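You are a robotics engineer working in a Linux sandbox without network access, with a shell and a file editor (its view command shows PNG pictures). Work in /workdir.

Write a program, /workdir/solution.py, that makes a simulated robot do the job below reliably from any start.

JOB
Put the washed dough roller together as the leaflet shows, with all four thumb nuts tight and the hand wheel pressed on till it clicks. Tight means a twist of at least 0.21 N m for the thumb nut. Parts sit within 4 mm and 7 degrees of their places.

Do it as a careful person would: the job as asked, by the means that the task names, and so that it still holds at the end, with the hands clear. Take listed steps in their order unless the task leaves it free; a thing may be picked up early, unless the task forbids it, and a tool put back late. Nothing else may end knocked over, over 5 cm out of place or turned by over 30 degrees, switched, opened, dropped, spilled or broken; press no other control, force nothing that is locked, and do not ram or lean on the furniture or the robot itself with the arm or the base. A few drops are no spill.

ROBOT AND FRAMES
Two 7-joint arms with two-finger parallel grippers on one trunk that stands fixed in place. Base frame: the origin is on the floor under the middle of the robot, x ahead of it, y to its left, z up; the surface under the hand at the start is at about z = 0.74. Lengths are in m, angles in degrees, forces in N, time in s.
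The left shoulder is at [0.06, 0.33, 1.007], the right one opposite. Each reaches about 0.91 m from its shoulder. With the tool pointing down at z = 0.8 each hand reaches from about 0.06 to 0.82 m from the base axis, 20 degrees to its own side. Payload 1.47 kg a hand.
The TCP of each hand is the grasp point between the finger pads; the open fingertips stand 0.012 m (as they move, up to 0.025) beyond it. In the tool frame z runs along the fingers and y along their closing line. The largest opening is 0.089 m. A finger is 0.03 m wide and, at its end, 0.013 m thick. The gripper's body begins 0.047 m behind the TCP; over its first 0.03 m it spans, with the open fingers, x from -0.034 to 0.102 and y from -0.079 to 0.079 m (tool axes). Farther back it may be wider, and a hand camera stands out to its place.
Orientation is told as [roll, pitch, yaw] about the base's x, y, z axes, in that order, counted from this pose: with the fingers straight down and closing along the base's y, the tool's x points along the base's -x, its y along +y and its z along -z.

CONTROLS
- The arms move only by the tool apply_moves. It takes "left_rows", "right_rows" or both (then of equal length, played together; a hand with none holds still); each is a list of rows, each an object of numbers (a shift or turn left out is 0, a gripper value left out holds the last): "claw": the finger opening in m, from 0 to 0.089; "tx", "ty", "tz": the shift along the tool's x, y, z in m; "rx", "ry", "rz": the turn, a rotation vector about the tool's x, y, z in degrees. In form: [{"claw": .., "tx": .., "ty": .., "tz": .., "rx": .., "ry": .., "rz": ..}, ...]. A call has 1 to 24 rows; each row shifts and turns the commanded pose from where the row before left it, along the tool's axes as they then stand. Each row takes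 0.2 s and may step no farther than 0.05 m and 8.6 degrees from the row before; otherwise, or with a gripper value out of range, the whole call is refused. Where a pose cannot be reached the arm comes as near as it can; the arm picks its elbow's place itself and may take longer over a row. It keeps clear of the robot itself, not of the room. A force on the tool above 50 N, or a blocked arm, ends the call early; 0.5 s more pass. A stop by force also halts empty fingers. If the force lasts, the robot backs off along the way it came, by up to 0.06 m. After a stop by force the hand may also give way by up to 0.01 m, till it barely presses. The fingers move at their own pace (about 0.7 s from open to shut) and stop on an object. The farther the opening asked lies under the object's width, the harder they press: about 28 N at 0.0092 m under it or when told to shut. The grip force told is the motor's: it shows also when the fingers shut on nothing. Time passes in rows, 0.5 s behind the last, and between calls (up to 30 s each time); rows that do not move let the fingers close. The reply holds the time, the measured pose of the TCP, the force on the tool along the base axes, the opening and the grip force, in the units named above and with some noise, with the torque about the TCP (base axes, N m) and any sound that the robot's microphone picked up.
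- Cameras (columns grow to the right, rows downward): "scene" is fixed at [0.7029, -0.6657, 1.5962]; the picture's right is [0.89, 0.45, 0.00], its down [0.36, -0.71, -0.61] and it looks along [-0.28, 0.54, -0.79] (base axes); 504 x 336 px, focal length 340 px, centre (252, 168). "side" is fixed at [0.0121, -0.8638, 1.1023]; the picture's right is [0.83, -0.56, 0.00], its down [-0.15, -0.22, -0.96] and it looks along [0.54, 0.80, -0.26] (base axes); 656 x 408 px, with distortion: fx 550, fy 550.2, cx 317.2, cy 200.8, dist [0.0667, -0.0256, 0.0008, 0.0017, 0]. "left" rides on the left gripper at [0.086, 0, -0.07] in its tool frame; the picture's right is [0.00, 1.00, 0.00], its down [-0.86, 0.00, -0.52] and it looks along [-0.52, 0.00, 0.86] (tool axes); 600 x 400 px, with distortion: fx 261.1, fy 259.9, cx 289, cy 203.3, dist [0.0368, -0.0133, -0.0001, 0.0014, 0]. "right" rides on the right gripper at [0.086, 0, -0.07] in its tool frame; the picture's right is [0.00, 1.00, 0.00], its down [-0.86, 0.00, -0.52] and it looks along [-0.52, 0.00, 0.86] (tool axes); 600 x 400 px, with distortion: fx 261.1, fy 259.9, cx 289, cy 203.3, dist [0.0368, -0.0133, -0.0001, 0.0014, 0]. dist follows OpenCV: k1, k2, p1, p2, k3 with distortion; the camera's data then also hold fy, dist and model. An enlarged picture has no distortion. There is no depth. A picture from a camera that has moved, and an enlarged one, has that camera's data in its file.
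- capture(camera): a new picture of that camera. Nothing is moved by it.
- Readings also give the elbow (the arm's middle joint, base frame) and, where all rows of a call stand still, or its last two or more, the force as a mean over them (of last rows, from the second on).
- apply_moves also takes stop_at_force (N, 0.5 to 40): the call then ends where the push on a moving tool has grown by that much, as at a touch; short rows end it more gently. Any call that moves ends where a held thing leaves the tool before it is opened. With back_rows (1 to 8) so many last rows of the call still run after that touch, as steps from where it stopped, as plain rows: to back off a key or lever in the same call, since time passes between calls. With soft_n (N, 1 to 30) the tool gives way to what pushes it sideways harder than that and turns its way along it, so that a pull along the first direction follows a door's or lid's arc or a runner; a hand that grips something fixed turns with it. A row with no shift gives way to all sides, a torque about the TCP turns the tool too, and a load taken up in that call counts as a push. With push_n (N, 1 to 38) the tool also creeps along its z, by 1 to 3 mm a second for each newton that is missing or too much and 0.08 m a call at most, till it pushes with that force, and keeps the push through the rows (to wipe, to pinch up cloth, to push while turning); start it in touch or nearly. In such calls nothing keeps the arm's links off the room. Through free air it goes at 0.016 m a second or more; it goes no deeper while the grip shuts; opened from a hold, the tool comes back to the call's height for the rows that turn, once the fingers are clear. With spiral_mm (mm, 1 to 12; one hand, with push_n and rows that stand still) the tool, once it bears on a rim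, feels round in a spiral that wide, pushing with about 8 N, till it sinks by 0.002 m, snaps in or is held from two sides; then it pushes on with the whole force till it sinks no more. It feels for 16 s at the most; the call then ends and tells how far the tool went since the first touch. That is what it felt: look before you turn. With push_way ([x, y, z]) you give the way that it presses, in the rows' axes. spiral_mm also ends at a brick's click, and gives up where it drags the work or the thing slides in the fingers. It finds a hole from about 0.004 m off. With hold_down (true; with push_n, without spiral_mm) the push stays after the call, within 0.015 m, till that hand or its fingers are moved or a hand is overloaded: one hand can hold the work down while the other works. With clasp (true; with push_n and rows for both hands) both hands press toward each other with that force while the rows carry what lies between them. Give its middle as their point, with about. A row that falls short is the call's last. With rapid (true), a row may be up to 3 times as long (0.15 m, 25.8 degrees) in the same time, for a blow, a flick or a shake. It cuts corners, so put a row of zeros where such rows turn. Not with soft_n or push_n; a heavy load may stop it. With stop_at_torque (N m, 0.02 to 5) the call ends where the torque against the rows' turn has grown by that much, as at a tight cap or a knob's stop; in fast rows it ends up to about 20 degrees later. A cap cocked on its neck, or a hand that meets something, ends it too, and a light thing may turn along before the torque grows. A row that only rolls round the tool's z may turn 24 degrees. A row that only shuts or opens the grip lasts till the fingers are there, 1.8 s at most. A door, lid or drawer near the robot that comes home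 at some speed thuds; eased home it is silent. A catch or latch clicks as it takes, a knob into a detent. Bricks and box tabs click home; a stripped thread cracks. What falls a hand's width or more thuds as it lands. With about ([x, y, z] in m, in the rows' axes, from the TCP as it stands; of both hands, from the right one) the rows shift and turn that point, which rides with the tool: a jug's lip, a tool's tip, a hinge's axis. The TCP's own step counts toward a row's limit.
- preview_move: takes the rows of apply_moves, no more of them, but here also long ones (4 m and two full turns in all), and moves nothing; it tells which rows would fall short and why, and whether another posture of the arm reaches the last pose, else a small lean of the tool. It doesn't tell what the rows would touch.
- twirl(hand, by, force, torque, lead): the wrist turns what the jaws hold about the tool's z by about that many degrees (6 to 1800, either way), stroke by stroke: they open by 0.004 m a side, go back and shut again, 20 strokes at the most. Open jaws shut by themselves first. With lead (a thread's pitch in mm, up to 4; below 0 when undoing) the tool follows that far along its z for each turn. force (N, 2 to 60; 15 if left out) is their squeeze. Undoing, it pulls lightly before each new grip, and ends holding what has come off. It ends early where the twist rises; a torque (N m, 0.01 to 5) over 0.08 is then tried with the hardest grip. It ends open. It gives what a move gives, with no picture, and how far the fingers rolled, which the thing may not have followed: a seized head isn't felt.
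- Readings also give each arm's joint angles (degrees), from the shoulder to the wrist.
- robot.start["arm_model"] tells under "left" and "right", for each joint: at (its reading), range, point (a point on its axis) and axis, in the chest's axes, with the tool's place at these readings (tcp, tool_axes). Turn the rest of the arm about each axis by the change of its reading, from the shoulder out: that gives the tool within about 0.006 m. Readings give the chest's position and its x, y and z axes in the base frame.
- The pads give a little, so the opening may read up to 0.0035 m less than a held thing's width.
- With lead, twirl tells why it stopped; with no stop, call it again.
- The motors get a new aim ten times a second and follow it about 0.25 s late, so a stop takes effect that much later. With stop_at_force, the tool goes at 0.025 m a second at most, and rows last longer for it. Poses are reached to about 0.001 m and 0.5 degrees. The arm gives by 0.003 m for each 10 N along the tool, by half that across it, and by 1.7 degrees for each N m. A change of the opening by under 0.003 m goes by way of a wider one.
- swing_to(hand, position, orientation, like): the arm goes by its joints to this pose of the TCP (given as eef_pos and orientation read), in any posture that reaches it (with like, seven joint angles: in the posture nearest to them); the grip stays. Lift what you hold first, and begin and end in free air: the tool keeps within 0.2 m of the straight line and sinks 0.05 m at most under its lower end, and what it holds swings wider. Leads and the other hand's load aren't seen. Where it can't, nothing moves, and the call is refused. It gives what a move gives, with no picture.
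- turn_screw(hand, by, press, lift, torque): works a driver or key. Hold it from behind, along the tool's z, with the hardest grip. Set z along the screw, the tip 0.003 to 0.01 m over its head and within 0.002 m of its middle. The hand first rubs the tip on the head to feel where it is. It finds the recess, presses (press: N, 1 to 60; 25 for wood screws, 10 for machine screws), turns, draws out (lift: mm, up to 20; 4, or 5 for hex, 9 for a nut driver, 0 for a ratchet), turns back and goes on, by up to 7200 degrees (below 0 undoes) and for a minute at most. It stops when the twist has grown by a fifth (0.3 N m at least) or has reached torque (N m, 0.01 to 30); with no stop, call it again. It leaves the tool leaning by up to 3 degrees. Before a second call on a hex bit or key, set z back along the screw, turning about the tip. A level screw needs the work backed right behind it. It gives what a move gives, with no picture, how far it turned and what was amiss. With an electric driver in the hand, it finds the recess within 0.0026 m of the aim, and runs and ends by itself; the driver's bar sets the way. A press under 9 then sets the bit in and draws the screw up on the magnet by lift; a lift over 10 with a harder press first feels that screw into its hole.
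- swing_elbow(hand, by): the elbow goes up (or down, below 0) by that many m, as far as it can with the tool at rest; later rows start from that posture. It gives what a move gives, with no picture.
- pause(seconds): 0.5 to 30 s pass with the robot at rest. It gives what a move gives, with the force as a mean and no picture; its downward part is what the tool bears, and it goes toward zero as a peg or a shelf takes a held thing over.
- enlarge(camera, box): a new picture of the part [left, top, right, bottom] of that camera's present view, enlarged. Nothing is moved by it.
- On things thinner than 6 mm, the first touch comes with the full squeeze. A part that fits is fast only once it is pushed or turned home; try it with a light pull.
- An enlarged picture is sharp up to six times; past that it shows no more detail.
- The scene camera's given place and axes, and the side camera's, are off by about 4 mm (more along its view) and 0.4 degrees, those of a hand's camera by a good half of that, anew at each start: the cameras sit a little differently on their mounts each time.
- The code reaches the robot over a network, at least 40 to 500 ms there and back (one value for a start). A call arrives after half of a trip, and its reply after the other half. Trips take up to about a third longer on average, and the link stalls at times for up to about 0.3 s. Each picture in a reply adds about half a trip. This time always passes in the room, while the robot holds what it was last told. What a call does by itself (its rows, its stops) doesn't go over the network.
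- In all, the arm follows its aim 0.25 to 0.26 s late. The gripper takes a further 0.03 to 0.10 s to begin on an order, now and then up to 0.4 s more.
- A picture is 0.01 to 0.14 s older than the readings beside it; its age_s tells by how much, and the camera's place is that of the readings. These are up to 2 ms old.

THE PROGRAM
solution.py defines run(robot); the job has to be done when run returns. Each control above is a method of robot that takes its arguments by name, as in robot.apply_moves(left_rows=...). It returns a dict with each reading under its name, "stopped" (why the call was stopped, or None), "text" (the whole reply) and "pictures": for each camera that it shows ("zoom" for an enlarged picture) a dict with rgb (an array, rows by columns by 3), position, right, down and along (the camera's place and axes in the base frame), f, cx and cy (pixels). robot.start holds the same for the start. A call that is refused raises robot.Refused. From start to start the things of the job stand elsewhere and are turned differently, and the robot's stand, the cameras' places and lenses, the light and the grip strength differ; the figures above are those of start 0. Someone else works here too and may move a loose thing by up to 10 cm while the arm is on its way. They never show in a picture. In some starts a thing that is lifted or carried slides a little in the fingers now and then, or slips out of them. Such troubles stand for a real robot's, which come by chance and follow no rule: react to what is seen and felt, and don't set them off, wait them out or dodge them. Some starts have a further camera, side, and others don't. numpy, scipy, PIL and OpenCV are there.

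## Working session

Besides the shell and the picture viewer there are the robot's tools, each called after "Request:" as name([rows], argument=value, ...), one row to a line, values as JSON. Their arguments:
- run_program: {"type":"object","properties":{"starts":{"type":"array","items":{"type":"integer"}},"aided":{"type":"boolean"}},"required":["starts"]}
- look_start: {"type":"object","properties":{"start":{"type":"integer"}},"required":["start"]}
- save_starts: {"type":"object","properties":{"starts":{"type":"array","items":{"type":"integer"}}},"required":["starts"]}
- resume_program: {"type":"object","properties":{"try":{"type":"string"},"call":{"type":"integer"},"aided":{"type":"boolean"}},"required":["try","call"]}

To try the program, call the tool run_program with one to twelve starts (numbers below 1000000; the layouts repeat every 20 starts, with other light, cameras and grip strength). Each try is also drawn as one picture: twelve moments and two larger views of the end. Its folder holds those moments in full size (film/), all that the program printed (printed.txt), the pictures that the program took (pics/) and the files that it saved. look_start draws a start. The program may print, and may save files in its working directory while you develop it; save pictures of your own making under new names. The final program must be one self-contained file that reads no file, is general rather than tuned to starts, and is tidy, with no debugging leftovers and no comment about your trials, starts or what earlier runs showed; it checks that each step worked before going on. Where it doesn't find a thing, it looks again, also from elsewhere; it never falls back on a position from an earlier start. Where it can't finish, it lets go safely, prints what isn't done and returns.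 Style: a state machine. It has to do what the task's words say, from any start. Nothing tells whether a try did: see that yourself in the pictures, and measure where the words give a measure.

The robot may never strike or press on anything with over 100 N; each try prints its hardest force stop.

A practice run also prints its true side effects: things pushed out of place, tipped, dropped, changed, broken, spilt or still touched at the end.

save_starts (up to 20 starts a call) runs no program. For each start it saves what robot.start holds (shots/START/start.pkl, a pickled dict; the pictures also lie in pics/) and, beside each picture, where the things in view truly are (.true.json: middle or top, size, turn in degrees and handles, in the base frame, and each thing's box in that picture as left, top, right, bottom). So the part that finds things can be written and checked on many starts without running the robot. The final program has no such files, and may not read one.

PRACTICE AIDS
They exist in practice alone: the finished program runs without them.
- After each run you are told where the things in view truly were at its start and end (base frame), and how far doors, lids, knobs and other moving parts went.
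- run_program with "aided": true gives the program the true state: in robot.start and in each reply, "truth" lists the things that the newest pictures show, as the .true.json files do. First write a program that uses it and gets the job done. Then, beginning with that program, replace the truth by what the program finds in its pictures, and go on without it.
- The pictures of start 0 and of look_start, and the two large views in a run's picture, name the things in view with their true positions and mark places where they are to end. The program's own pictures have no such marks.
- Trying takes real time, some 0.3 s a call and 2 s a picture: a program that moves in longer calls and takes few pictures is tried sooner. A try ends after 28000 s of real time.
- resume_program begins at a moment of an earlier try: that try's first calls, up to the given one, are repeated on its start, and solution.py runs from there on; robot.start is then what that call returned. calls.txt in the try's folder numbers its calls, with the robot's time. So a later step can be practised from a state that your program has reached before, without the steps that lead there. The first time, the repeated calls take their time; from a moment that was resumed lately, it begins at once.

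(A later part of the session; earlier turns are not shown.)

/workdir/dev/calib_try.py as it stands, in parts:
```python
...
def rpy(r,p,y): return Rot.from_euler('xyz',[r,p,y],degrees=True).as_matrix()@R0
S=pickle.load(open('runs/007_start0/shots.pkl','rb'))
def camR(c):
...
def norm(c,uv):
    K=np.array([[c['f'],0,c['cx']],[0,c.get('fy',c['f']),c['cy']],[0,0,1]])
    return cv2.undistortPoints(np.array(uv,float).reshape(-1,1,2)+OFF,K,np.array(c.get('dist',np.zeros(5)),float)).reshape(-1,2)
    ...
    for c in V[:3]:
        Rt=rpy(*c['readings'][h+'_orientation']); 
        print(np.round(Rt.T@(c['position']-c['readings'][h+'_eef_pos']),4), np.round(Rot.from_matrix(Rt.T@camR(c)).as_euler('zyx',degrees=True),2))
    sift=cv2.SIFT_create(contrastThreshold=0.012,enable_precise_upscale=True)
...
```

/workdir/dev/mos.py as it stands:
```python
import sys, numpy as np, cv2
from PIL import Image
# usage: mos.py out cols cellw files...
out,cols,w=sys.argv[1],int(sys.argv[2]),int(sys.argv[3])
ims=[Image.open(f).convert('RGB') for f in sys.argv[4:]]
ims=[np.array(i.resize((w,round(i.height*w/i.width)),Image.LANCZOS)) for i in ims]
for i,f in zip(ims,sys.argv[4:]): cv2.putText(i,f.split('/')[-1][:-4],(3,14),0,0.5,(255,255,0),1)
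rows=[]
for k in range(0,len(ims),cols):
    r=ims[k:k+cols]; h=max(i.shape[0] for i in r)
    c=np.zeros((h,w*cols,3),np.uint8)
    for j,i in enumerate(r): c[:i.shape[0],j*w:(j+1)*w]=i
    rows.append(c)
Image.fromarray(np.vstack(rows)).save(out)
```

View /workdir/dev/v.png

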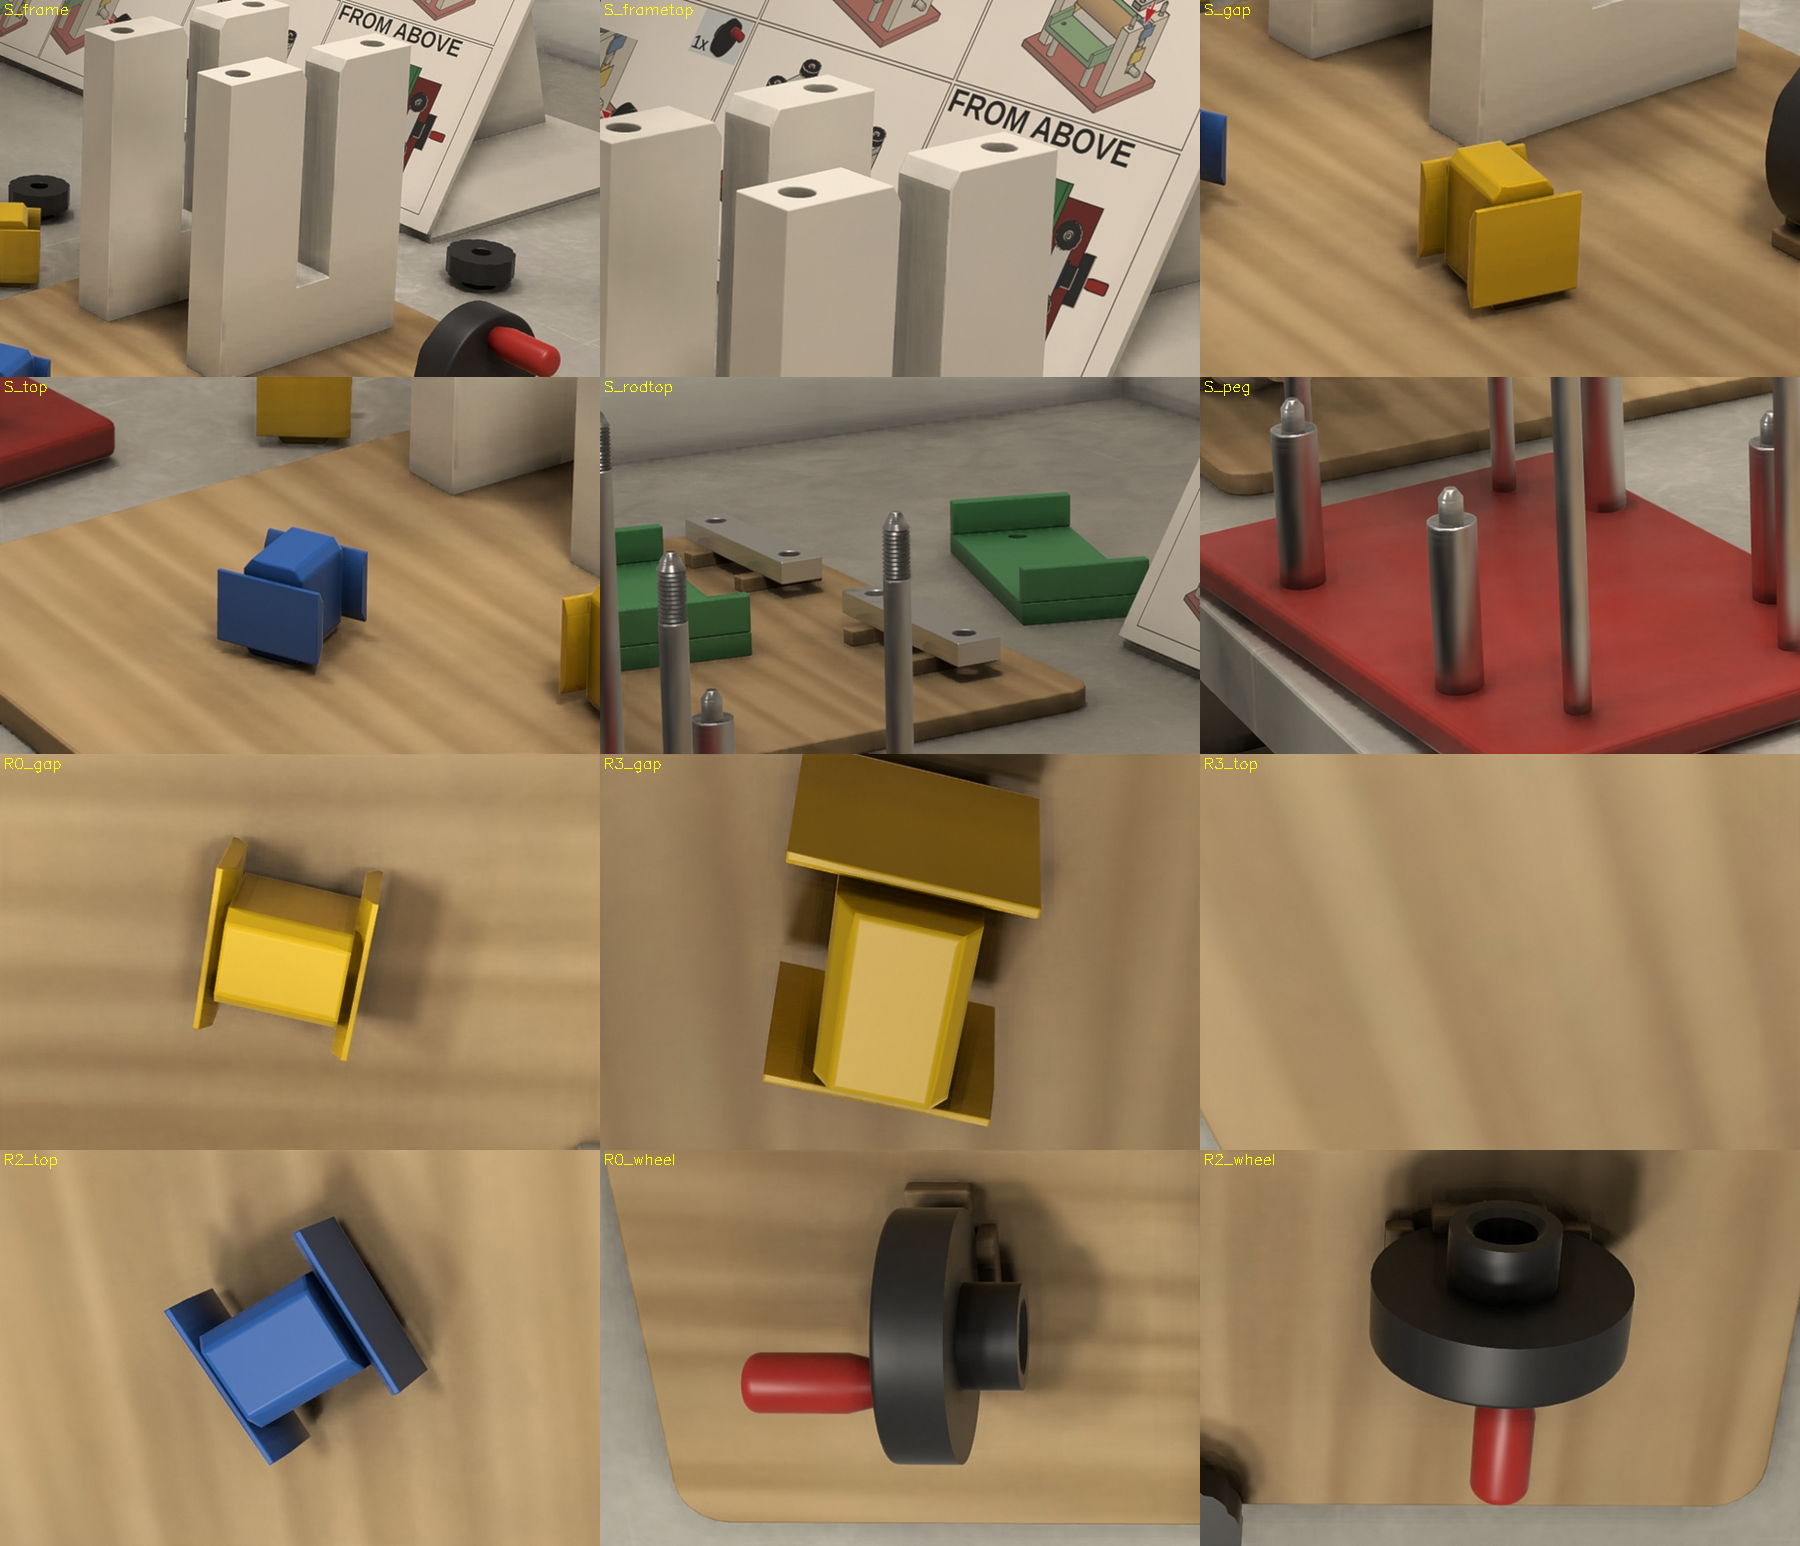

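```bash
cd /workdir; mkdir -p src; cat > src/00_head.py <<'E'
"""Assembles the dough roller with two arms, guided by the hand cameras and by touch."""
import itertools
from dataclasses import dataclass, field

import cv2
import numpy as np
from scipy import ndimage
from scipy.spatial import ConvexHull
from scipy.spatial.transform import Rotation

X, Y, Z = np.eye(3)
HANDS = ("left", "right")


# ------------------------------------------------------------------ poses (4 x 4 matrices)

def pose(place=(0, 0, 0), axes=None):
    result = np.eye(4)
    result[:3, 3] = place
    if axes is not None:
        result[:3, :3] = axes
    return result


def shift(x=0.0, y=0.0, z=0.0):
    return pose((x, y, z))


def rotation(vector):
    return cv2.Rodrigues(np.asarray(vector, float))[0]


def turn(axis, degrees):
    return pose(axes=rotation(axis * np.radians(degrees)))


def rotation_vector(axes):
    return Rotation.from_matrix(axes).as_rotvec()


def inverse(at):
    return pose(-at[:3, :3].T @ at[:3, 3], at[:3, :3].T)


def carry(at, points):
    return np.asarray(points) @ at[:3, :3].T + at[:3, 3]


def moved(at, by):
    return pose(by) @ at


def nudge(at, twist):
    """The pose shifted by twist[:3] and turned about its own origin by twist[3:], in base axes."""
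    return pose(at[:3, 3] + twist[:3], rotation(twist[3:]) @ at[:3, :3])


def twist_between(start, end):
    return np.r_[end[:3, 3] - start[:3, 3], rotation_vector(end[:3, :3] @ start[:3, :3].T)]


def apart(first, second):
    """Distance in m and angle in degrees between two poses."""
    twist = twist_between(first, second)
    return np.linalg.norm(twist[:3]), np.degrees(np.linalg.norm(twist[3:]))


def heading(at):
    return np.degrees(np.arctan2(at[1, 0], at[0, 0]))


def unit(vector):
    return vector / np.maximum(np.linalg.norm(vector, axis=-1, keepdims=True), 1e-12)


POINTING_DOWN = turn(Y, 180)


def tool_pose(place, orientation):
    axes = Rotation.from_euler("xyz", orientation, degrees=True).as_matrix()
    return pose(place, axes) @ POINTING_DOWN


E
cat > src/10_shapes.py <<'E'
# ------------------------------------------------------------------ shapes

class Solid:
    """A convex body: its corners, its planes (n . p + d <= 0 inside) and its edges."""

    def __init__(self, corners, colour=None):
        corners = np.array(corners, float)
        hull = ConvexHull(corners)
        self.colour = colour
        self.corners = corners[hull.vertices]
        _, first, face = np.unique(np.round(hull.equations, 5) + 0.0, axis=0,
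                                   return_index=True, return_inverse=True)
        self.planes = hull.equations[first]
        self.edges = []
        for i, neighbours in enumerate(hull.neighbors):
            for k, j in enumerate(neighbours):
                if i < j and face[i] != face[j]:
                    start, end = corners[np.delete(hull.simplices[i], k)]
                    self.edges.append((start, end, self.planes[face[i], :3], self.planes[face[j], :3]))
        self.middle = (corners.min(0) + corners.max(0)) / 2
        self.radius = np.linalg.norm(corners - self.middle, axis=1).max()

    def gap(self, points):
        """A lower bound on each point's distance from the body; below zero inside it."""
        return (points @ self.planes[:, :3].T + self.planes[:, 3]).max(-1)

    def entry(self, eye, targets):
        """How far along each line from the eye to its target the body begins (inf if it is missed)."""
        ways = targets - eye
        result = np.full(len(ways), np.inf)
        near = np.linalg.norm(np.cross(unit(ways), self.middle - eye), axis=1) < self.radius
        if near.any():
            rate = ways[near] @ self.planes[:, :3].T
            rate[np.abs(rate) < 1e-12] = 1e-12
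            crossing = -(self.planes[:, :3] @ eye + self.planes[:, 3]) / rate
            enter = np.where(rate < 0, crossing, -np.inf).max(1)
            leave = np.where(rate > 0, crossing, np.inf).min(1)
            result[near] = np.where((enter < leave) & (enter > 0), enter, np.inf)
        return result


def box(xs, ys, zs, colour=None):
    return Solid(list(itertools.product(xs, ys, zs)), colour)


def span(half):
    return -half, half


def circle(axis, middle, radius, sides):
    angles = (np.arange(sides) + 0.5) * 2 * np.pi / sides
    first, second = np.roll(axis, 1), np.roll(axis, 2)
    return middle + radius * (np.outer(np.cos(angles), first) + np.outer(np.sin(angles), second))


def turned(axis, through, profile, colour=None):
    """A convex body of revolution; the profile lists (place along the axis, radius)."""
    sides = 40 if max(radius for _, radius in profile) > 0.012 else 20
    return Solid(np.vstack([circle(axis, through + axis * along, radius, sides)
                            for along, radius in profile]), colour)


class Shape:
    """A thing made of solids, with points along its edges and round the mouths of its holes."""

    def __init__(self, solids, holes=(), spacing=0.002):
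        self.solids = solids
        self.corners = np.vstack([solid.corners for solid in solids])
        rows, colours = [], []
        for solid in solids:
            own = []
            for start, end, first, second in solid.edges:
                count = max(1, round(np.linalg.norm(end - start) / spacing))
                for share in (np.arange(count) + 0.5) / count:
                    own.append((start + share * (end - start), unit(end - start), first, second))
            own = np.array(own)
            free = np.ones(len(own), bool)
            for other in solids:
                if other is not solid:
                    for out, back in ((2, 3), (3, 2)):
                        probe = own[:, 0] + 2e-4 * own[:, out] - 1e-4 * own[:, back]
                        free &= other.gap(probe) > 0
            rows.extend(own[free])
            colours += [solid.colour] * free.sum()
        for axis, middle, radius in holes:
            for point in circle(np.abs(axis), np.array(middle), radius, 16):
                inward = unit(middle - point)
                rows.append((point, np.cross(axis, inward), axis, inward))
                colours.append(HOLE)
        self.points, self.tangents, self.first, self.second = np.array(rows).transpose(1, 0, 2)
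        self.colours = np.array(colours)
        self.sharp = (self.first * self.second).sum(1) < 0.6

    def gap(self, points):
        return np.min([solid.gap(points) for solid in self.solids], 0)

    def entry(self, eye, targets):
        return np.min([solid.entry(eye, targets) for solid in self.solids], 0)


HOLE, RED, GREEN, YELLOW, BLUE, ORANGE, WHITE, STEEL, BLACK = range(9)
SIGNS = (-1, 1)

E
cat > src/11_parts.py <<'E'
# Each part's x runs along the rollers when it is fitted, and its z up.
PLATE_TOP = 0.012
FRAME_X, ROD_Y, ROD_TOP = 0.083, 0.036, 0.162
PEG_X, PEG_Y, PEG_SHOULDER, PEG_TOP = 0.049, 0.054, 0.060, 0.070
FRAME_HEIGHT, SLOT_FLOOR, SLOT_HALF = 0.123, 0.035, 0.009


def base_shape():
    solids = [box(span(0.110), span(0.070), (0, PLATE_TOP), RED)]
    for i, j in itertools.product(SIGNS, SIGNS):
        rod, peg = np.array([i * FRAME_X, j * ROD_Y, 0]), np.array([i * PEG_X, j * PEG_Y, 0])
        solids += [
            turned(Z, rod, [(PLATE_TOP, 0.004), (ROD_TOP - 0.005, 0.004), (ROD_TOP, 0.002)], STEEL),
            turned(Z, peg, [(PLATE_TOP, 0.007), (PEG_SHOULDER, 0.007)], STEEL),
            turned(Z, peg, [(PEG_SHOULDER, 0.0035), (PEG_TOP - 0.003, 0.0035), (PEG_TOP, 0.002)], STEEL)]
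    return Shape(solids, spacing=0.004)


def frame_shape():
    solids = [box(span(0.010), span(0.048), (0, SLOT_FLOOR), WHITE)]
    for j in SIGNS:
        outline = [(SLOT_HALF, SLOT_FLOOR), (0.048, SLOT_FLOOR), (0.048, FRAME_HEIGHT),
                   (SLOT_HALF + 0.004, FRAME_HEIGHT), (SLOT_HALF, FRAME_HEIGHT - 0.004)]
        solids.append(Solid([(x, j * y, z) for x in span(0.010) for y, z in outline], WHITE))
    holes = [(Z, (0, j * ROD_Y, FRAME_HEIGHT), 0.005) for j in SIGNS]
    return Shape(solids, holes, spacing=0.003)


def roller_shape(colour, with_stub):
    solids = [turned(X, 0 * X, [(-0.070, 0.020), (0.070, 0.020)], colour)]
    solids += [turned(X, 0 * X, [(i * 0.070, 0.008), (i * 0.097, 0.008)], STEEL) for i in SIGNS]
    if with_stub:
        solids.append(turned(X, 0 * X, [(0.097, 0.006), (0.115, 0.006), (0.118, 0.004)], STEEL))
    return Shape(solids, spacing=0.003)


def block_shape(height, colour):
    half = height / 2
    core = [(x, j * y, k * z) for x in span(0.010) for j in SIGNS for k in SIGNS
            for y, z in ((0.008, half - 0.003), (0.0055, half))]
    solids = [Solid(core, colour), box(span(0.0125), span(0.008), span(half - 0.004), colour)]
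    solids += [box((i * 0.0125, i * 0.014), span(0.014), span(half - 0.003), colour) for i in SIGNS]
    return Shape(solids, spacing=0.0015)


def feed_table_shape():
    solids = [box(span(0.066), span(0.029), (0, 0.008), GREEN)]
    solids += [box((i * 0.060, i * 0.066), span(0.029), (0.008, 0.026), GREEN) for i in SIGNS]
    return Shape(solids, [(Z, (i * PEG_X, 0, 0.008), 0.0045) for i in SIGNS], spacing=0.003)


def bar_shape():
    return Shape([box(span(0.010), span(0.048), span(0.005), STEEL)],
                 [(k * Z, (0, j * ROD_Y, k * 0.005), 0.005) for j in SIGNS for k in SIGNS])


def nut_shape():
    return Shape([turned(Z, 0 * Z, [(0.004, 0.015), (0.015, 0.015)], BLACK),
                  turned(Z, 0 * Z, [(0, 0.009), (0.004, 0.009)], BLACK)],
                 [(Z, (0, 0, 0.015), 0.004), (-Z, (0, 0, 0), 0.004)])


def wheel_shape():
    return Shape([turned(X, 0 * X, [(-0.007, 0.026), (0.007, 0.026)], BLACK),
                  turned(X, 0 * X, [(-0.019, 0.011), (-0.007, 0.011)], BLACK),
                  turned(X, 0.017 * Z, [(0.007, 0.0055), (0.031, 0.0055), (0.033, 0.004)], RED)])


SHAPES = {
    "base": base_shape(), "side frame": frame_shape(),
    "steel roller": roller_shape(STEEL, True), "wooden roller": roller_shape(ORANGE, False),
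    "gap block": block_shape(0.032, YELLOW), "top block": block_shape(0.026, BLUE),
    "feed table": feed_table_shape(), "top bar": bar_shape(),
    "thumb nut": nut_shape(), "hand wheel": wheel_shape(),
}


E
cat > dev/dims.py <<'E'
import pickle,sys,time
for f in ('00_head','10_shapes','11_parts'): exec(open(f'/workdir/src/{f}.py').read())
from PIL import Image
np.set_printoptions(suppress=True,precision=2,linewidth=170)
S=pickle.load(open('runs/007_start0/shots.pkl','rb'))
a=np.radians(31.1)
NOM=pose((.086,0,-.07),np.array([[0,1,0],[-np.cos(a),0,-np.sin(a)],[-np.sin(a),0,np.cos(a)]]).T)
class V: pass
views=[]
for k,c in S.items():
    v=V(); v.name=k; v.cam=c['cam']; v.zoom='dist' not in c
    U,_,W=np.linalg.svd(np.array([c['right'],c['down'],c['along']]).T)
    v.given=pose(c['position'],U@W)
    v.K=np.array([[c['f'],0,c['cx']],[0,c.get('fy',c['f']),c['cy']],[0,0,1]])
    v.rgb=c['rgb'] if v.zoom else cv2.undistort(c['rgb'],v.K,np.array(c['dist'],float))
    v.img=cv2.GaussianBlur(np.log(v.rgb.astype(np.float32)+25),(0,0),0.7)
    if v.cam!='side':
        v.tool=tool_pose(c['readings'][v.cam+'_eef_pos'],c['readings'][v.cam+'_orientation'])
        v.off=twist_between(v.given@inverse(NOM),v.tool)
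    views.append(v)
for h in HANDS:
    off=np.mean([v.off for v in views if v.cam==h],0)
    for v in views:
        if v.cam==h: v.given=nudge(v.given@inverse(NOM),off)@NOM
def P(x,y,z,yaw): return shift(x,y,z)@turn(Z,yaw)
objs=[['base',P(.379,-.058,.74,95)],['steel roller',P(.381,.26,.769,-90)],['wooden roller',P(.456,.26,.769,-90)],['side frame',P(.56,-.24,.749,-90)],['side frame',P(.56,-.31,.749,-90)],
['gap block',P(.469,-.375,.765,-102)],['top block',P(.424,-.296,.762,27)],['top bar',P(.615,.185,.761,-90)@turn(Z,90)],['top bar',P(.615,.335,.761,0)],['feed table',P(.537,.288,.749,-99)],['feed table',P(.734,.276,.74,73)],['hand wheel',P(.561,-.405,.775,-90)],['thumb nut',P(.575,-.117,.74,0)],['thumb nut',P(.69,-.294,.74,0)]]
mount={c:np.eye(4) for c in('left','right','side')}
mount['left']=pose((.0006,.0017,.0012),rotation(np.radians([-.23,.18,-.1]))); mount['right']=pose((.0023,.003,-.0023),rotation(np.radians([0,-.1,-.16])))
pix=np.zeros(4)
try: objs,mount,pix=pickle.load(open('dev/dims_state.pkl','rb'))
except Exception: pass
def cam(v): return v.given@mount[v.cam]
def proj(v,Q): 
    return Q[:,:2]/Q[:,2:]*v.K[[0,1],[0,1]]+v.K[:2,2]+(pix[2:] if v.zoom else pix[:2])
def visible(v,name,T):
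    sh=SHAPES[name]; C=cam(v); eye=carry(inverse(T),C[:3,3])
    w=eye-sh.points; w=unit(w); f1=(w*sh.first).sum(1); f2=(w*sh.second).sum(1)
    act=((f1*f2<0)|(sh.sharp&(f1>0)&(f2>0)))&~((sh.colours==HOLE)&(f1<0.1))
    i=np.nonzero(act)[0]; Pw=carry(T,sh.points[i]); Q=carry(inverse(C),Pw); ok=Q[:,2]>0.03
    uv=proj(v,Q); H,W=v.rgb.shape[:2]; ok&=(uv[:,0]>8)&(uv[:,0]<W-8)&(uv[:,1]>8)&(uv[:,1]<H-8)
    if v.cam!='side': ok&=Q[:,1]/Q[:,2]<0.16+0.6*(abs(Q[:,0]/Q[:,2])<0.3)
    i,Pw=i[ok],Pw[ok]
    if len(i)==0: return i
    ok=np.ones(len(i),bool)
    for n2,T2 in objs:
        Ti=inverse(T2); ok&=SHAPES[n2].entry(carry(Ti,C[:3,3]),carry(Ti,Pw))>1-0.0012/np.linalg.norm(Pw-C[:3,3],axis=1)
    return i[ok]
def measure(v,name,T,mm):
    sh=SHAPES[name]; i=visible(v,name,T)
    if len(i)<5: return None
    C=cam(v); Pw=carry(T,sh.points[i]); Q=carry(inverse(C),Pw); uv=proj(v,Q)
    t=unit(proj(v,carry(inverse(C),Pw+1e-4*sh.tangents[i]@T[:3,:3].T))-uv); n=np.c_[-t[:,1],t[:,0]]
    ppm=v.K[0,0]/Q[:,2]/1000; sig=np.maximum(mm*ppm,1.0); L=int(np.ceil(sig.max()*2))+1
    d=np.arange(-L,L+.1,.5)
    prof=sum(cv2.remap(v.img,(uv[:,None]+d[None,:,None]*n[:,None]+k*t[:,None]).astype(np.float32),None,cv2.INTER_CUBIC) for k in(-1,0,1))/3
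    g=np.linalg.norm(prof[:,2:]-prof[:,:-2],axis=2); d=d[1:-1]
    pk=np.zeros_like(g); pk[:,1:-1]=g[:,1:-1]*((g[:,1:-1]>=g[:,2:])&(g[:,1:-1]>g[:,:-2]))
    sc=np.sqrt(pk)*np.exp(-.5*(d/sig[:,None])**2); j=sc.argmax(1).clip(1,len(d)-2); r=np.arange(len(i))
    a,b,c=g[r,j-1],g[r,j],g[r,j+1]; e=d[j]+.5*(.5*(a-c)/np.minimum(a-2*b+c,-1e-6)).clip(-1,1)
    w=np.clip((b-.03)/.1,0,1)/(1+(e/sig*2)**2)**2
    Jc=np.c_[n*v.K[0,0]/Q[:,2:],-(n*Q[:,:2]).sum(1)*v.K[0,0]/Q[:,2]**2]
    return dict(i=i,e=e,w=w,Jc=Jc,Q=Q,Jw=Jc@C[:3,:3].T,Pw=Pw,n=n,ppm=ppm)
# size unknowns: one per (shape, class of plane), shared among mirror images
keys={}
def plane_keys(name):
    sh=SHAPES[name]; out=[]
    for p,n1,n2,col in zip(sh.points,sh.first,sh.second,sh.colours):
        row=[]
        for which,n in enumerate((n1,n2)):
            if col==HOLE:
                if which==0: row.append([((name,'z',round(1000*(p[2]*n[2]),1)),1)]); continue
                c=p+n*0.0045; ax=int(np.argmax(abs(c[:2])))
                row.append([((name,'hole r'),-1)]+([((name,'hole at'),n[ax]*np.sign(c[ax]))] if name!='thumb nut' else [])); continue
            ax=int(np.argmax(abs(n)))
            if abs(n[ax])>.9999:
                val=p[ax]*n[ax]
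                lab='xyz'[ax]
                if (ax==2 and 'block' not in name and name!='top bar') or (ax==0 and name in('steel roller','hand wheel')): lab+='+' if n[ax]>0 else '-'
                if name=='top bar' and ax==2: lab='z'
                row.append([((name,lab,round(1000*val,1)),1)])
            elif name=='base':
                rod=abs(p[0])>.07; c=np.array([FRAME_X,ROD_Y] if rod else [PEG_X,PEG_Y])*np.sign(p[:2]); r=round(1000*np.linalg.norm(p[:2]-c)*2)/2
                tag='rod' if rod else 'peg'
                row.append([((name,tag+' r',r if abs(n[2])<.01 else 'cone'),1),((name,tag+' x'),n[0]*np.sign(p[0])),((name,tag+' y'),n[1]*np.sign(p[1]))])
            elif 'roller' in name or name=='hand wheel':
                hd=name=='hand wheel' and col==RED; r=round(1000*np.linalg.norm(p[1:]-[0,.017*hd])*2)/2
                row.append([((name,'r',r if abs(n[0])<.01 else 'cone'),1)]+([((name,'handle z'),n[2])] if hd else []))
            elif name=='thumb nut': row.append([((name,'r',round(1000*np.linalg.norm(p[:2]))),1)])
            else: row.append([((name,'chamfer'),1)])
        out.append(row)
    return out
D={}
for name,sh in SHAPES.items():
    pk=plane_keys(name); ent=[]
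    for k,row in enumerate(pk):
        M=np.linalg.pinv(np.array([sh.first[k],sh.second[k],sh.tangents[k]]))
        for which in(0,1):
            for key,coef in row[which]:
                if key[1]=='z' and name in('side frame','feed table','thumb nut'): key=(name,'z+' if key[2]>0 else 'z-',key[2]+0.0)
                ent.append((k,keys.setdefault(key,len(keys)),M[:,which]*coef))
    D[name]=ent
NK=len(keys); Dm={}
for name,ent in D.items():
    A=np.zeros((len(SHAPES[name].points),3,NK),np.float32)
    for k,j,vec in ent: A[k,:,j]+=vec
    Dm[name]=A
cams=list(mount); NO=len(objs); N=4*NO+18+4+NK
def solve(mm,sizes):
    global pix
    Hh=np.zeros((N,N)); b=np.zeros(N); res=[]
    for v in views:
        for oi,(name,T) in enumerate(objs):
            m=measure(v,name,T,mm)
            if m is None: continue
            J=np.zeros((len(m['e']),N))
            J[:,4*oi:4*oi+3]=m['Jw']; J[:,4*oi+3]=np.cross(m['Pw']-T[:3,3],m['Jw'])[:,2]
            ci=4*NO+6*cams.index(v.cam); J[:,ci:ci+3]=-m['Jc']; J[:,ci+3:ci+6]=-np.cross(m['Q'],m['Jc'])
            k=4*NO+18+2*v.zoom; J[:,k:k+2]=m['n']
            J[:,4*NO+22:]=np.einsum('ni,nik->nk',m['Jw']@T[:3,:3],Dm[name][m['i']])
            w=m['w']/(0.4**2+(0.15*m['ppm'])**2)
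            Hh+=J.T@(J*w[:,None]); b+=J.T@(w*m['e']); res+=list(abs(m['e'][m['w']>.2]))
    pr=np.r_[np.tile([1/.01,1/.01,1/.003,1/.05],NO),np.tile([1/.003]*3+[1/.01]*3,3),[1]*4,[1/sizes]*NK]
    for key,j in keys.items():
        if key[1:]==('z-',0.0) or key==('hand wheel','x+',7.0) or key==('steel roller','x-',70.0): pr[4*NO+22+j]=1e6
    cov=np.linalg.inv(Hh+np.diag(pr**2)); x=cov@b
    for oi in range(NO): objs[oi][1]=nudge(objs[oi][1],np.r_[x[4*oi:4*oi+3],0,0,x[4*oi+3]*(objs[oi][0]!='thumb nut')])
    for ci,c in enumerate(cams): k=4*NO+6*ci; mount[c]=mount[c]@pose(x[k:k+3],rotation(x[k+3:k+6]))
    pix=pix+x[4*NO+18:4*NO+22]
    print('mm',mm,'median px',np.median(res).round(3),'pix',pix)
    return x[4*NO+22:],np.sqrt(np.diag(cov))[4*NO+22:]
def overlay(names):
    fs=[]
    for v in views:
        if v.name in names:
            im=v.rgb.copy()
            for name,T in objs:
                i=visible(v,name,T)
                if len(i):
                    for u in proj(v,carry(inverse(cam(v))@T,SHAPES[name].points[i])): cv2.circle(im,(int(u[0]*16),int(u[1]*16)),16,(255,0,255),-1,cv2.LINE_AA,4)
            Image.fromarray(im).save(f'dev/s7/o{v.name}.png')
if __name__=='__main__':
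    for mm in map(float,sys.argv[1].split(',')): x,sd=solve(mm,.002)
    for n,T in objs: print(n,(T[:3,3]*1000).round(1),round(heading(T),2),end='; ')
    print()
    for c in cams: print(c,mount[c][:3,3]*1000,np.degrees(rotation_vector(mount[c][:3,:3])))
    last=None
    for key,j in sorted(keys.items(),key=lambda kv:str(kv[0])):
        if key[0]!=last: print('\n'+key[0],end=': '); last=key[0]
        if sd[j]<.0006: print(*key[1:],f'{x[j]*1000:+.2f}',end=' | ')
    pickle.dump((objs,mount,pix),open('dev/dims_state.pkl','wb'))
    overlay([v.name for v in views])
E
time python3 dev/dims.py 3,3,2,2,2,1.5,1.5,1,1,1
```

```text
mm 3.0 median px 0.662 pix [-0.18 -0.3  -0.21 -0.21]
mm 3.0 median px 0.522 pix [-0.24 -0.42 -0.29 -0.31]
mm 2.0 median px 0.436 pix [-0.27 -0.47 -0.33 -0.37]
mm 2.0 median px 0.431 pix [-0.28 -0.48 -0.35 -0.37]
mm 2.0 median px 0.429 pix [-0.28 -0.49 -0.36 -0.36]
mm 1.5 median px 0.384 pix [-0.28 -0.51 -0.36 -0.4 ]
mm 1.5 median px 0.383 pix [-0.28 -0.52 -0.36 -0.43]
mm 1.0 median px 0.319 pix [-0.27 -0.53 -0.34 -0.46]
mm 1.0 median px 0.316 pix [-0.26 -0.53 -0.33 -0.48]
mm 1.0 median px 0.314 pix [-0.26 -0.54 -0.33 -0.5 ]
base [378.8 -58.8 737.4] 94.69; steel roller [380.5 257.2 768.3] -89.95; wooden roller [455.6 259.6 768.2] -89.93; side frame [ 559.9 -239.9  749.1] -89.98; side frame [ 560.  -309.8  749. ] -89.98; gap block [ 469.2 -374.8  764.9] -102.57; top block [ 424.2 -295.9  761.7] 26.7; top bar [615.7 185.1 759.5] 0.01; top bar [615.7 335.8 759.3] 0.07; feed table [537.1 288.4 748.1] -99.12; feed table [736.4 276.  737.8] 73.1; hand wheel [ 560.7 -404.2  774.5] -89.8; thumb nut [ 575.1 -117.3  739.8] 0.0; thumb nut [ 689.8 -293.6  740.3] 0.0; 
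left [1.25 1.53 1.  ] [-0.2   0.13 -0.24]
right [ 2.4   3.4  -2.66] [ 0.09 -0.09 -0.26]
side [4.72 0.88 7.22] [ 0.02 -0.16 -0.07]

base: peg r cone -0.02 | peg r 3.5 -0.03 | peg r 7.0 -0.02 | peg x +0.09 | peg y +0.01 | rod r cone -0.12 | rod r 4.0 -0.00 | rod x +0.32 | rod y +0.01 | x -42.1 -0.33 | x -45.5 -0.07 | x 110.0 -0.00 | x 52.5 -0.12 | x 55.9 +0.10 | y -32.0 -0.05 | y -47.1 -0.19 | y -50.5 -0.40 | y 40.0 +0.06 | y 57.5 -0.07 | y 60.9 +0.00 | y 70.0 +0.12 | z+ 12.0 +0.30 | z+ 162.0 -0.11 | z+ 60.0 +0.08 | z+ 70.0 -0.01 | z- -0.0 +0.00 | 
feed table: hole at +0.55 | hole r -0.14 | x -60.0 -0.09 | x 66.0 +0.02 | y 29.0 +0.01 | z+ 26.0 -0.44 | z+ 8.0 +0.78 | z- -0.0 +0.00 | 
gap block: chamfer +0.01 | x -12.5 -0.17 | x 10.0 +0.36 | x 14.0 -0.23 | y 14.0 -0.03 | y 8.0 +0.12 | z 12.0 +0.09 | z 13.0 -0.21 | z 16.0 +0.17 | 
hand wheel: handle z +0.05 | r cone +0.31 | r 11.0 +0.05 | r 26.0 -0.04 | r 5.5 +0.11 | x+ 33.0 +0.21 | x+ 7.0 -0.00 | x- 19.0 -0.23 | x- 7.0 -0.44 | y 10.9 +0.00 | y 25.9 -0.05 | y 5.4 +0.20 | z+ 10.9 -1.28 | z+ 25.9 +0.27 | z- 10.9 +0.34 | z- 25.9 -0.26 | 
side frame: chamfer +0.27 | hole at -0.05 | hole r -0.15 | x 10.0 -0.12 | y -9.0 +0.16 | y 48.0 -0.15 | z+ 123.0 -0.16 | z+ 35.0 -0.28 | z- -0.0 -0.00 | 
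steel roller: r cone -0.03 | r 20.0 +0.03 | r 6.0 -0.03 | r 8.0 +0.02 | x+ 118.0 -0.14 | x+ 70.0 -0.18 | x+ 97.0 -0.58 | x- 70.0 -0.00 | x- 97.0 +0.53 | y 19.9 +0.09 | y 5.9 -0.08 | y 7.9 +0.11 | z+ 19.9 -0.06 | 
thumb nut: hole r +0.02 | r 15 -0.17 | x 15.0 -0.20 | y 15.0 -0.13 | z+ 15.0 -0.11 | z- -0.0 +0.00 | z- -4.0 -0.16 | 
top bar: hole at +0.11 | hole r -0.14 | x 10.0 -0.05 | y 48.0 +0.04 | z 5.0 -0.26 | 
top block: chamfer -0.05 | x -12.5 -0.17 | x 10.0 +0.34 | x 14.0 -0.26 | y 14.0 -0.00 | y 8.0 +0.16 | z 10.0 -0.04 | z 13.0 +0.18 | z 9.0 +0.07 | 
wooden roller: r 20.0 +0.02 | r 8.0 -0.02 | x 70.0 -0.08 | x 97.0 -0.20 | y 19.9 -0.08 | y 7.9 +0.03 | z+ 19.9 +0.03 | z+ 7.9 +0.18 | 
real	0m56.866s
user	1m31.018s
sys	0m0.858s
```

```bash
cd /workdir/dev/s7; python3 ../mos.py ../v.png 3 600 oS_frame.png oS_gap.png oS_rodtop.png oS_peg.png oL4_base.png oL1_steel.png oL1_table.png oR0_wheel.png oR3_gap.png
```

```text
(no output)
```

View /workdir/dev/v.png

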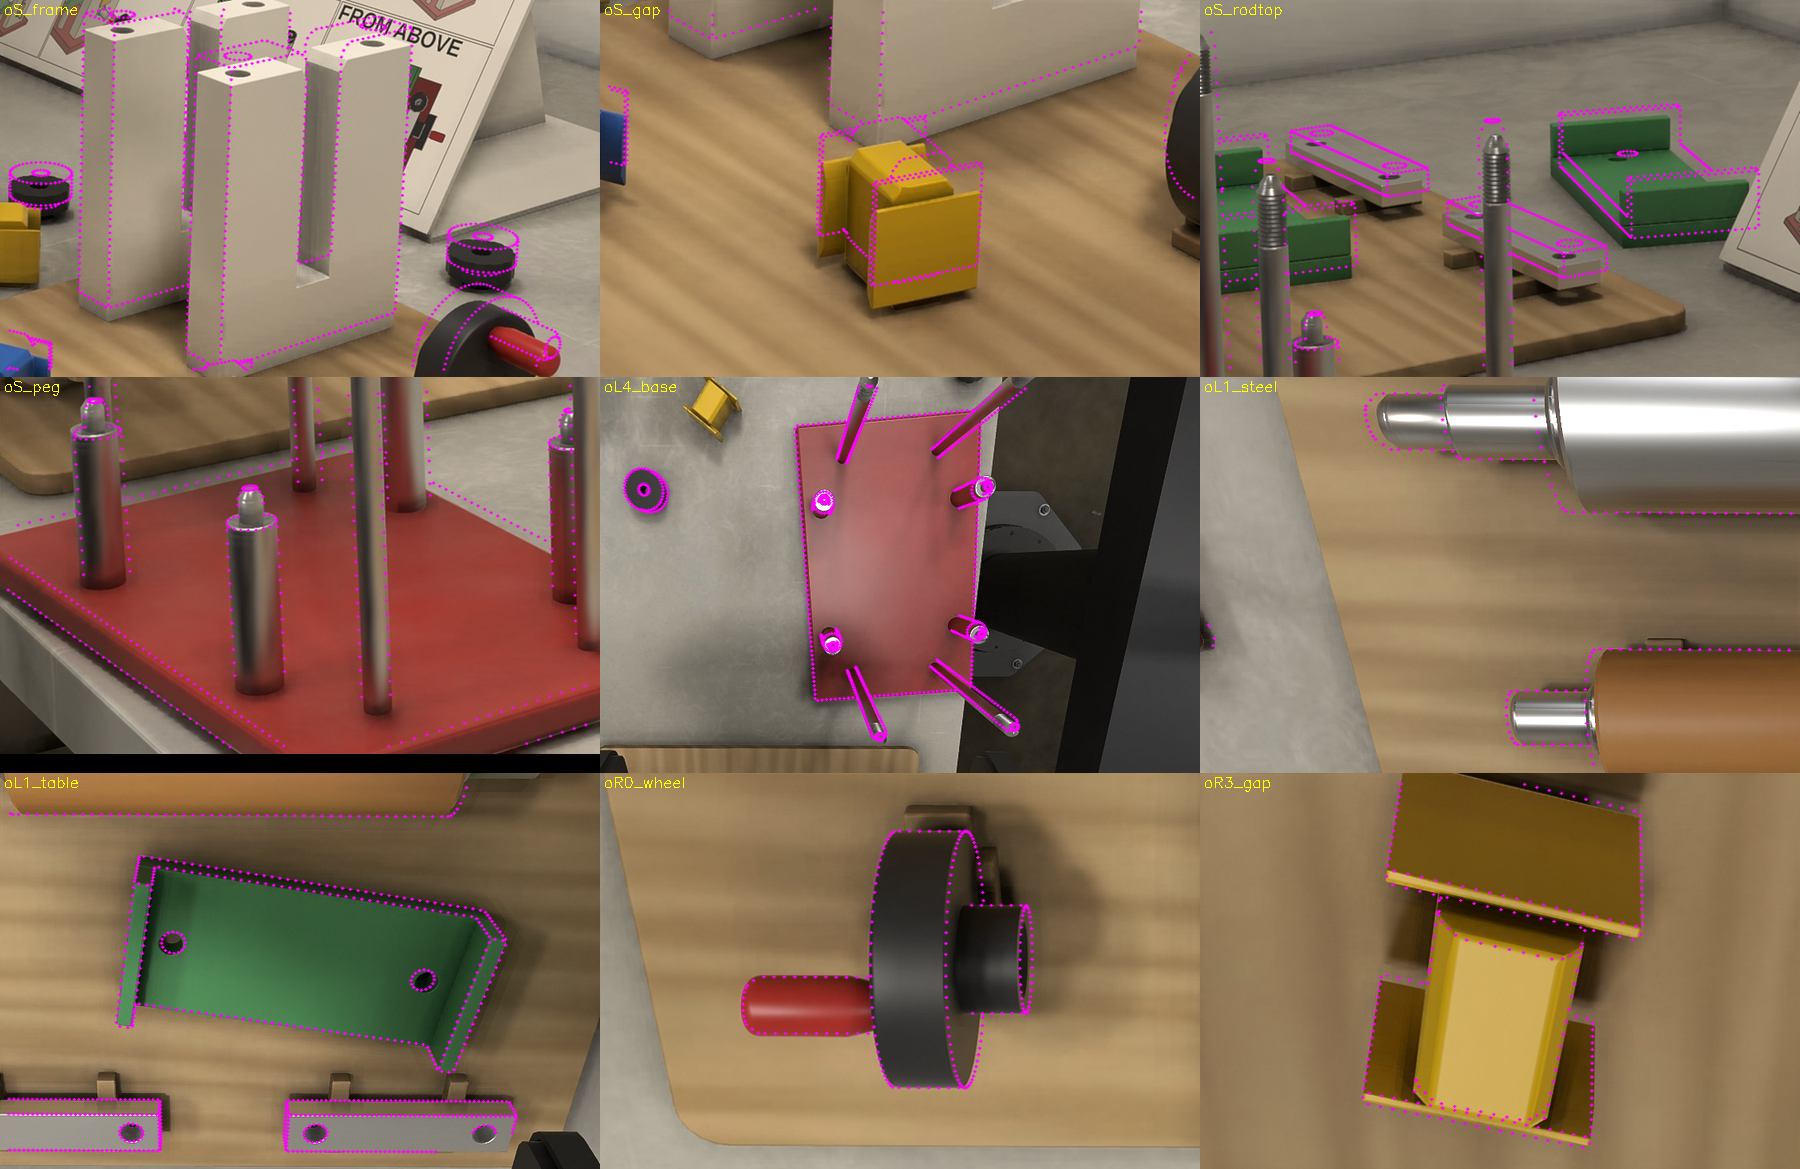

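```bash
cd /workdir; rm dev/dims_state.pkl; python3 - <<'E'
s=open('dev/dims.py').read()
s=s.replace("pix=np.zeros(4)","pix=np.array([-.5]*4); mount['left']=pose((.00125,.0015,.001),rotation(np.radians([-.2,.13,-.24]))); mount['right']=pose((.0024,.0034,-.00266),rotation(np.radians([.09,-.09,-.26]))); mount['side']=pose((.004,-.0,.004),rotation(np.radians([.42,-.16,-.07])))")
s=s.replace("1/.003,1/.05]","1/.00003,1/.05]").replace("(0.4**2+(0.15*m['ppm'])**2)","(0.4**2+(0.15*m['ppm'])**2)*(.3 if v.cam=='side' else 1)")
open('dev/dims.py','w').write(s)
s=open('src/11_parts.py').read()
s=s.replace("(-0.070, 0.020), (0.070, 0.020)","(-0.069, 0.020), (0.069, 0.020)").replace("(i * 0.070, 0.008)","(i * 0.069, 0.008)").replace("FRAME_X, ROD_Y, ROD_TOP = 0.083","FRAME_X, ROD_Y, ROD_TOP = 0.084").replace("0.008, 0.026), GREEN","0.009, 0.026), GREEN").replace("(0, 0.008), GREEN","(0, 0.009), GREEN").replace("PEG_X, 0, 0.008","PEG_X, 0, 0.009").replace("= 0.049, 0.054","= 0.050, 0.054")
open('src/11_parts.py','w').write(s)
E
sed -i "s/'x-',70.0/'x-',69.0/" dev/dims.py; python3 dev/dims.py 4,4,3,3,3,2,2,2,1.5,1.5 | tail -16 | sed -E 's/ [xyz][+-]? -?(10.9|25.9|5.4|19.9|5.9|7.9) [-+0-9.]+ \|//g'; cd dev/s7;  python3 ../mos.py ../v.png 3 600 oS_frame.png oS_gap.png oS_rodtop.png oS_peg.png oL0_base.png oL1_steel.png
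```

```text
mm 1.5 median px 0.371 pix [-0.25 -0.55 -0.25 -0.4 ]
base [378.9 -58.2 739.1] 94.65; steel roller [380.5 258.3 768.7] -89.94; wooden roller [455.5 259.6 768.4] -89.93; side frame [ 560.  -239.9  749.3] -89.98; side frame [ 560.  -309.8  749.3] -90.03; gap block [ 469.2 -374.7  765.1] -102.62; top block [ 424.2 -295.9  761.9] 26.7; top bar [615.1 185.2 760.4] -0.03; top bar [615.1 335.5 760.3] 0.07; feed table [536.9 288.3 748.8] -99.12; feed table [734.3 276.  739.9] 73.28; hand wheel [ 560.7 -404.2  774.7] -89.86; thumb nut [ 575.2 -117.2  740. ] 0.0; thumb nut [ 690.3 -293.8  740. ] 0.0; 
left [1.07 1.63 0.85] [-0.22  0.17 -0.23]
right [ 2.4   3.42 -2.82] [ 0.08 -0.08 -0.25]
side [ 0.33 -5.5   5.1 ] [ 0.    0.13 -0.24]

base: peg r cone -0.00 | peg r 3.5 -0.10 | peg r 7.0 -0.09 | peg x +0.03 | peg y +0.07 | rod r cone -0.15 | rod r 4.0 -0.06 | rod x +0.58 | rod y +0.05 | x -43.1 -0.18 | x -46.5 -0.23 | x -80.0 -1.67 | x 110.0 -0.01 | x 53.5 +0.04 | x 56.9 +0.09 | y -32.0 -0.14 | y -47.1 -0.19 | y -50.5 -0.18 | y 40.0 +0.03 | y 57.5 -0.15 | y 60.9 -0.10 | y 70.0 -0.05 | z+ 12.0 +0.32 | z+ 162.0 +0.20 | z+ 60.0 +0.41 | z+ 70.0 +0.45 | z- -0.0 +0.00 | 
feed table: hole at +0.01 | hole r -0.06 | x -60.0 -0.06 | x 66.0 -0.05 | y 29.0 -0.05 | z+ 26.0 -0.65 | z+ 9.0 +0.23 | z- -0.0 +0.00 | 
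gap block: chamfer +0.10 | x -12.5 -0.18 | x 10.0 +0.56 | x 14.0 -0.34 | y 14.0 -0.02 | y 8.0 +0.12 | z 12.0 -0.04 | z 13.0 -0.30 | z 16.0 -0.27 | 
hand wheel: handle z +0.30 | r cone +0.44 | r 11.0 +0.04 | r 26.0 -0.06 | r 5.5 +0.25 | x+ 33.0 +0.01 | x+ 7.0 -0.00 | x- 19.0 -0.32 | x- 7.0 -0.54 | 
side frame: chamfer +0.20 | hole at -0.03 | hole r -0.19 | x 10.0 -0.12 | y -9.0 +0.12 | y 48.0 -0.14 | z+ 123.0 -0.44 | z+ 35.0 -1.17 | z- -0.0 +0.00 | 
steel roller: r cone -0.97 | r 20.0 +0.01 | r 6.0 -0.05 | r 8.0 +0.01 | x+ 118.0 -0.61 | x+ 69.0 -0.24 | x+ 97.0 +0.04 | x- 69.0 -0.00 | x- 97.0 +0.35 | 
thumb nut: hole r +0.06 | r 15 -0.19 | r 9 -0.64 | x 15.0 -0.22 | y 15.0 -0.19 | y 8.9 -0.74 | z+ 15.0 -0.25 | z- -0.0 -0.00 | z- -4.0 -0.41 | 
top bar: hole at +0.02 | hole r -0.15 | x 10.0 -0.08 | y 48.0 -0.05 | z 5.0 -0.28 | 
top block: chamfer +0.08 | x -12.5 -0.18 | x 10.0 +0.61 | x 14.0 -0.28 | y 14.0 -0.00 | y 8.0 +0.14 | z 10.0 -0.16 | z 13.0 -0.17 | z 9.0 +0.05 | 
wooden roller: r 20.0 +0.01 | r 8.0 -0.01 | x 69.0 -0.30 | x 97.0 -0.34 | 
```

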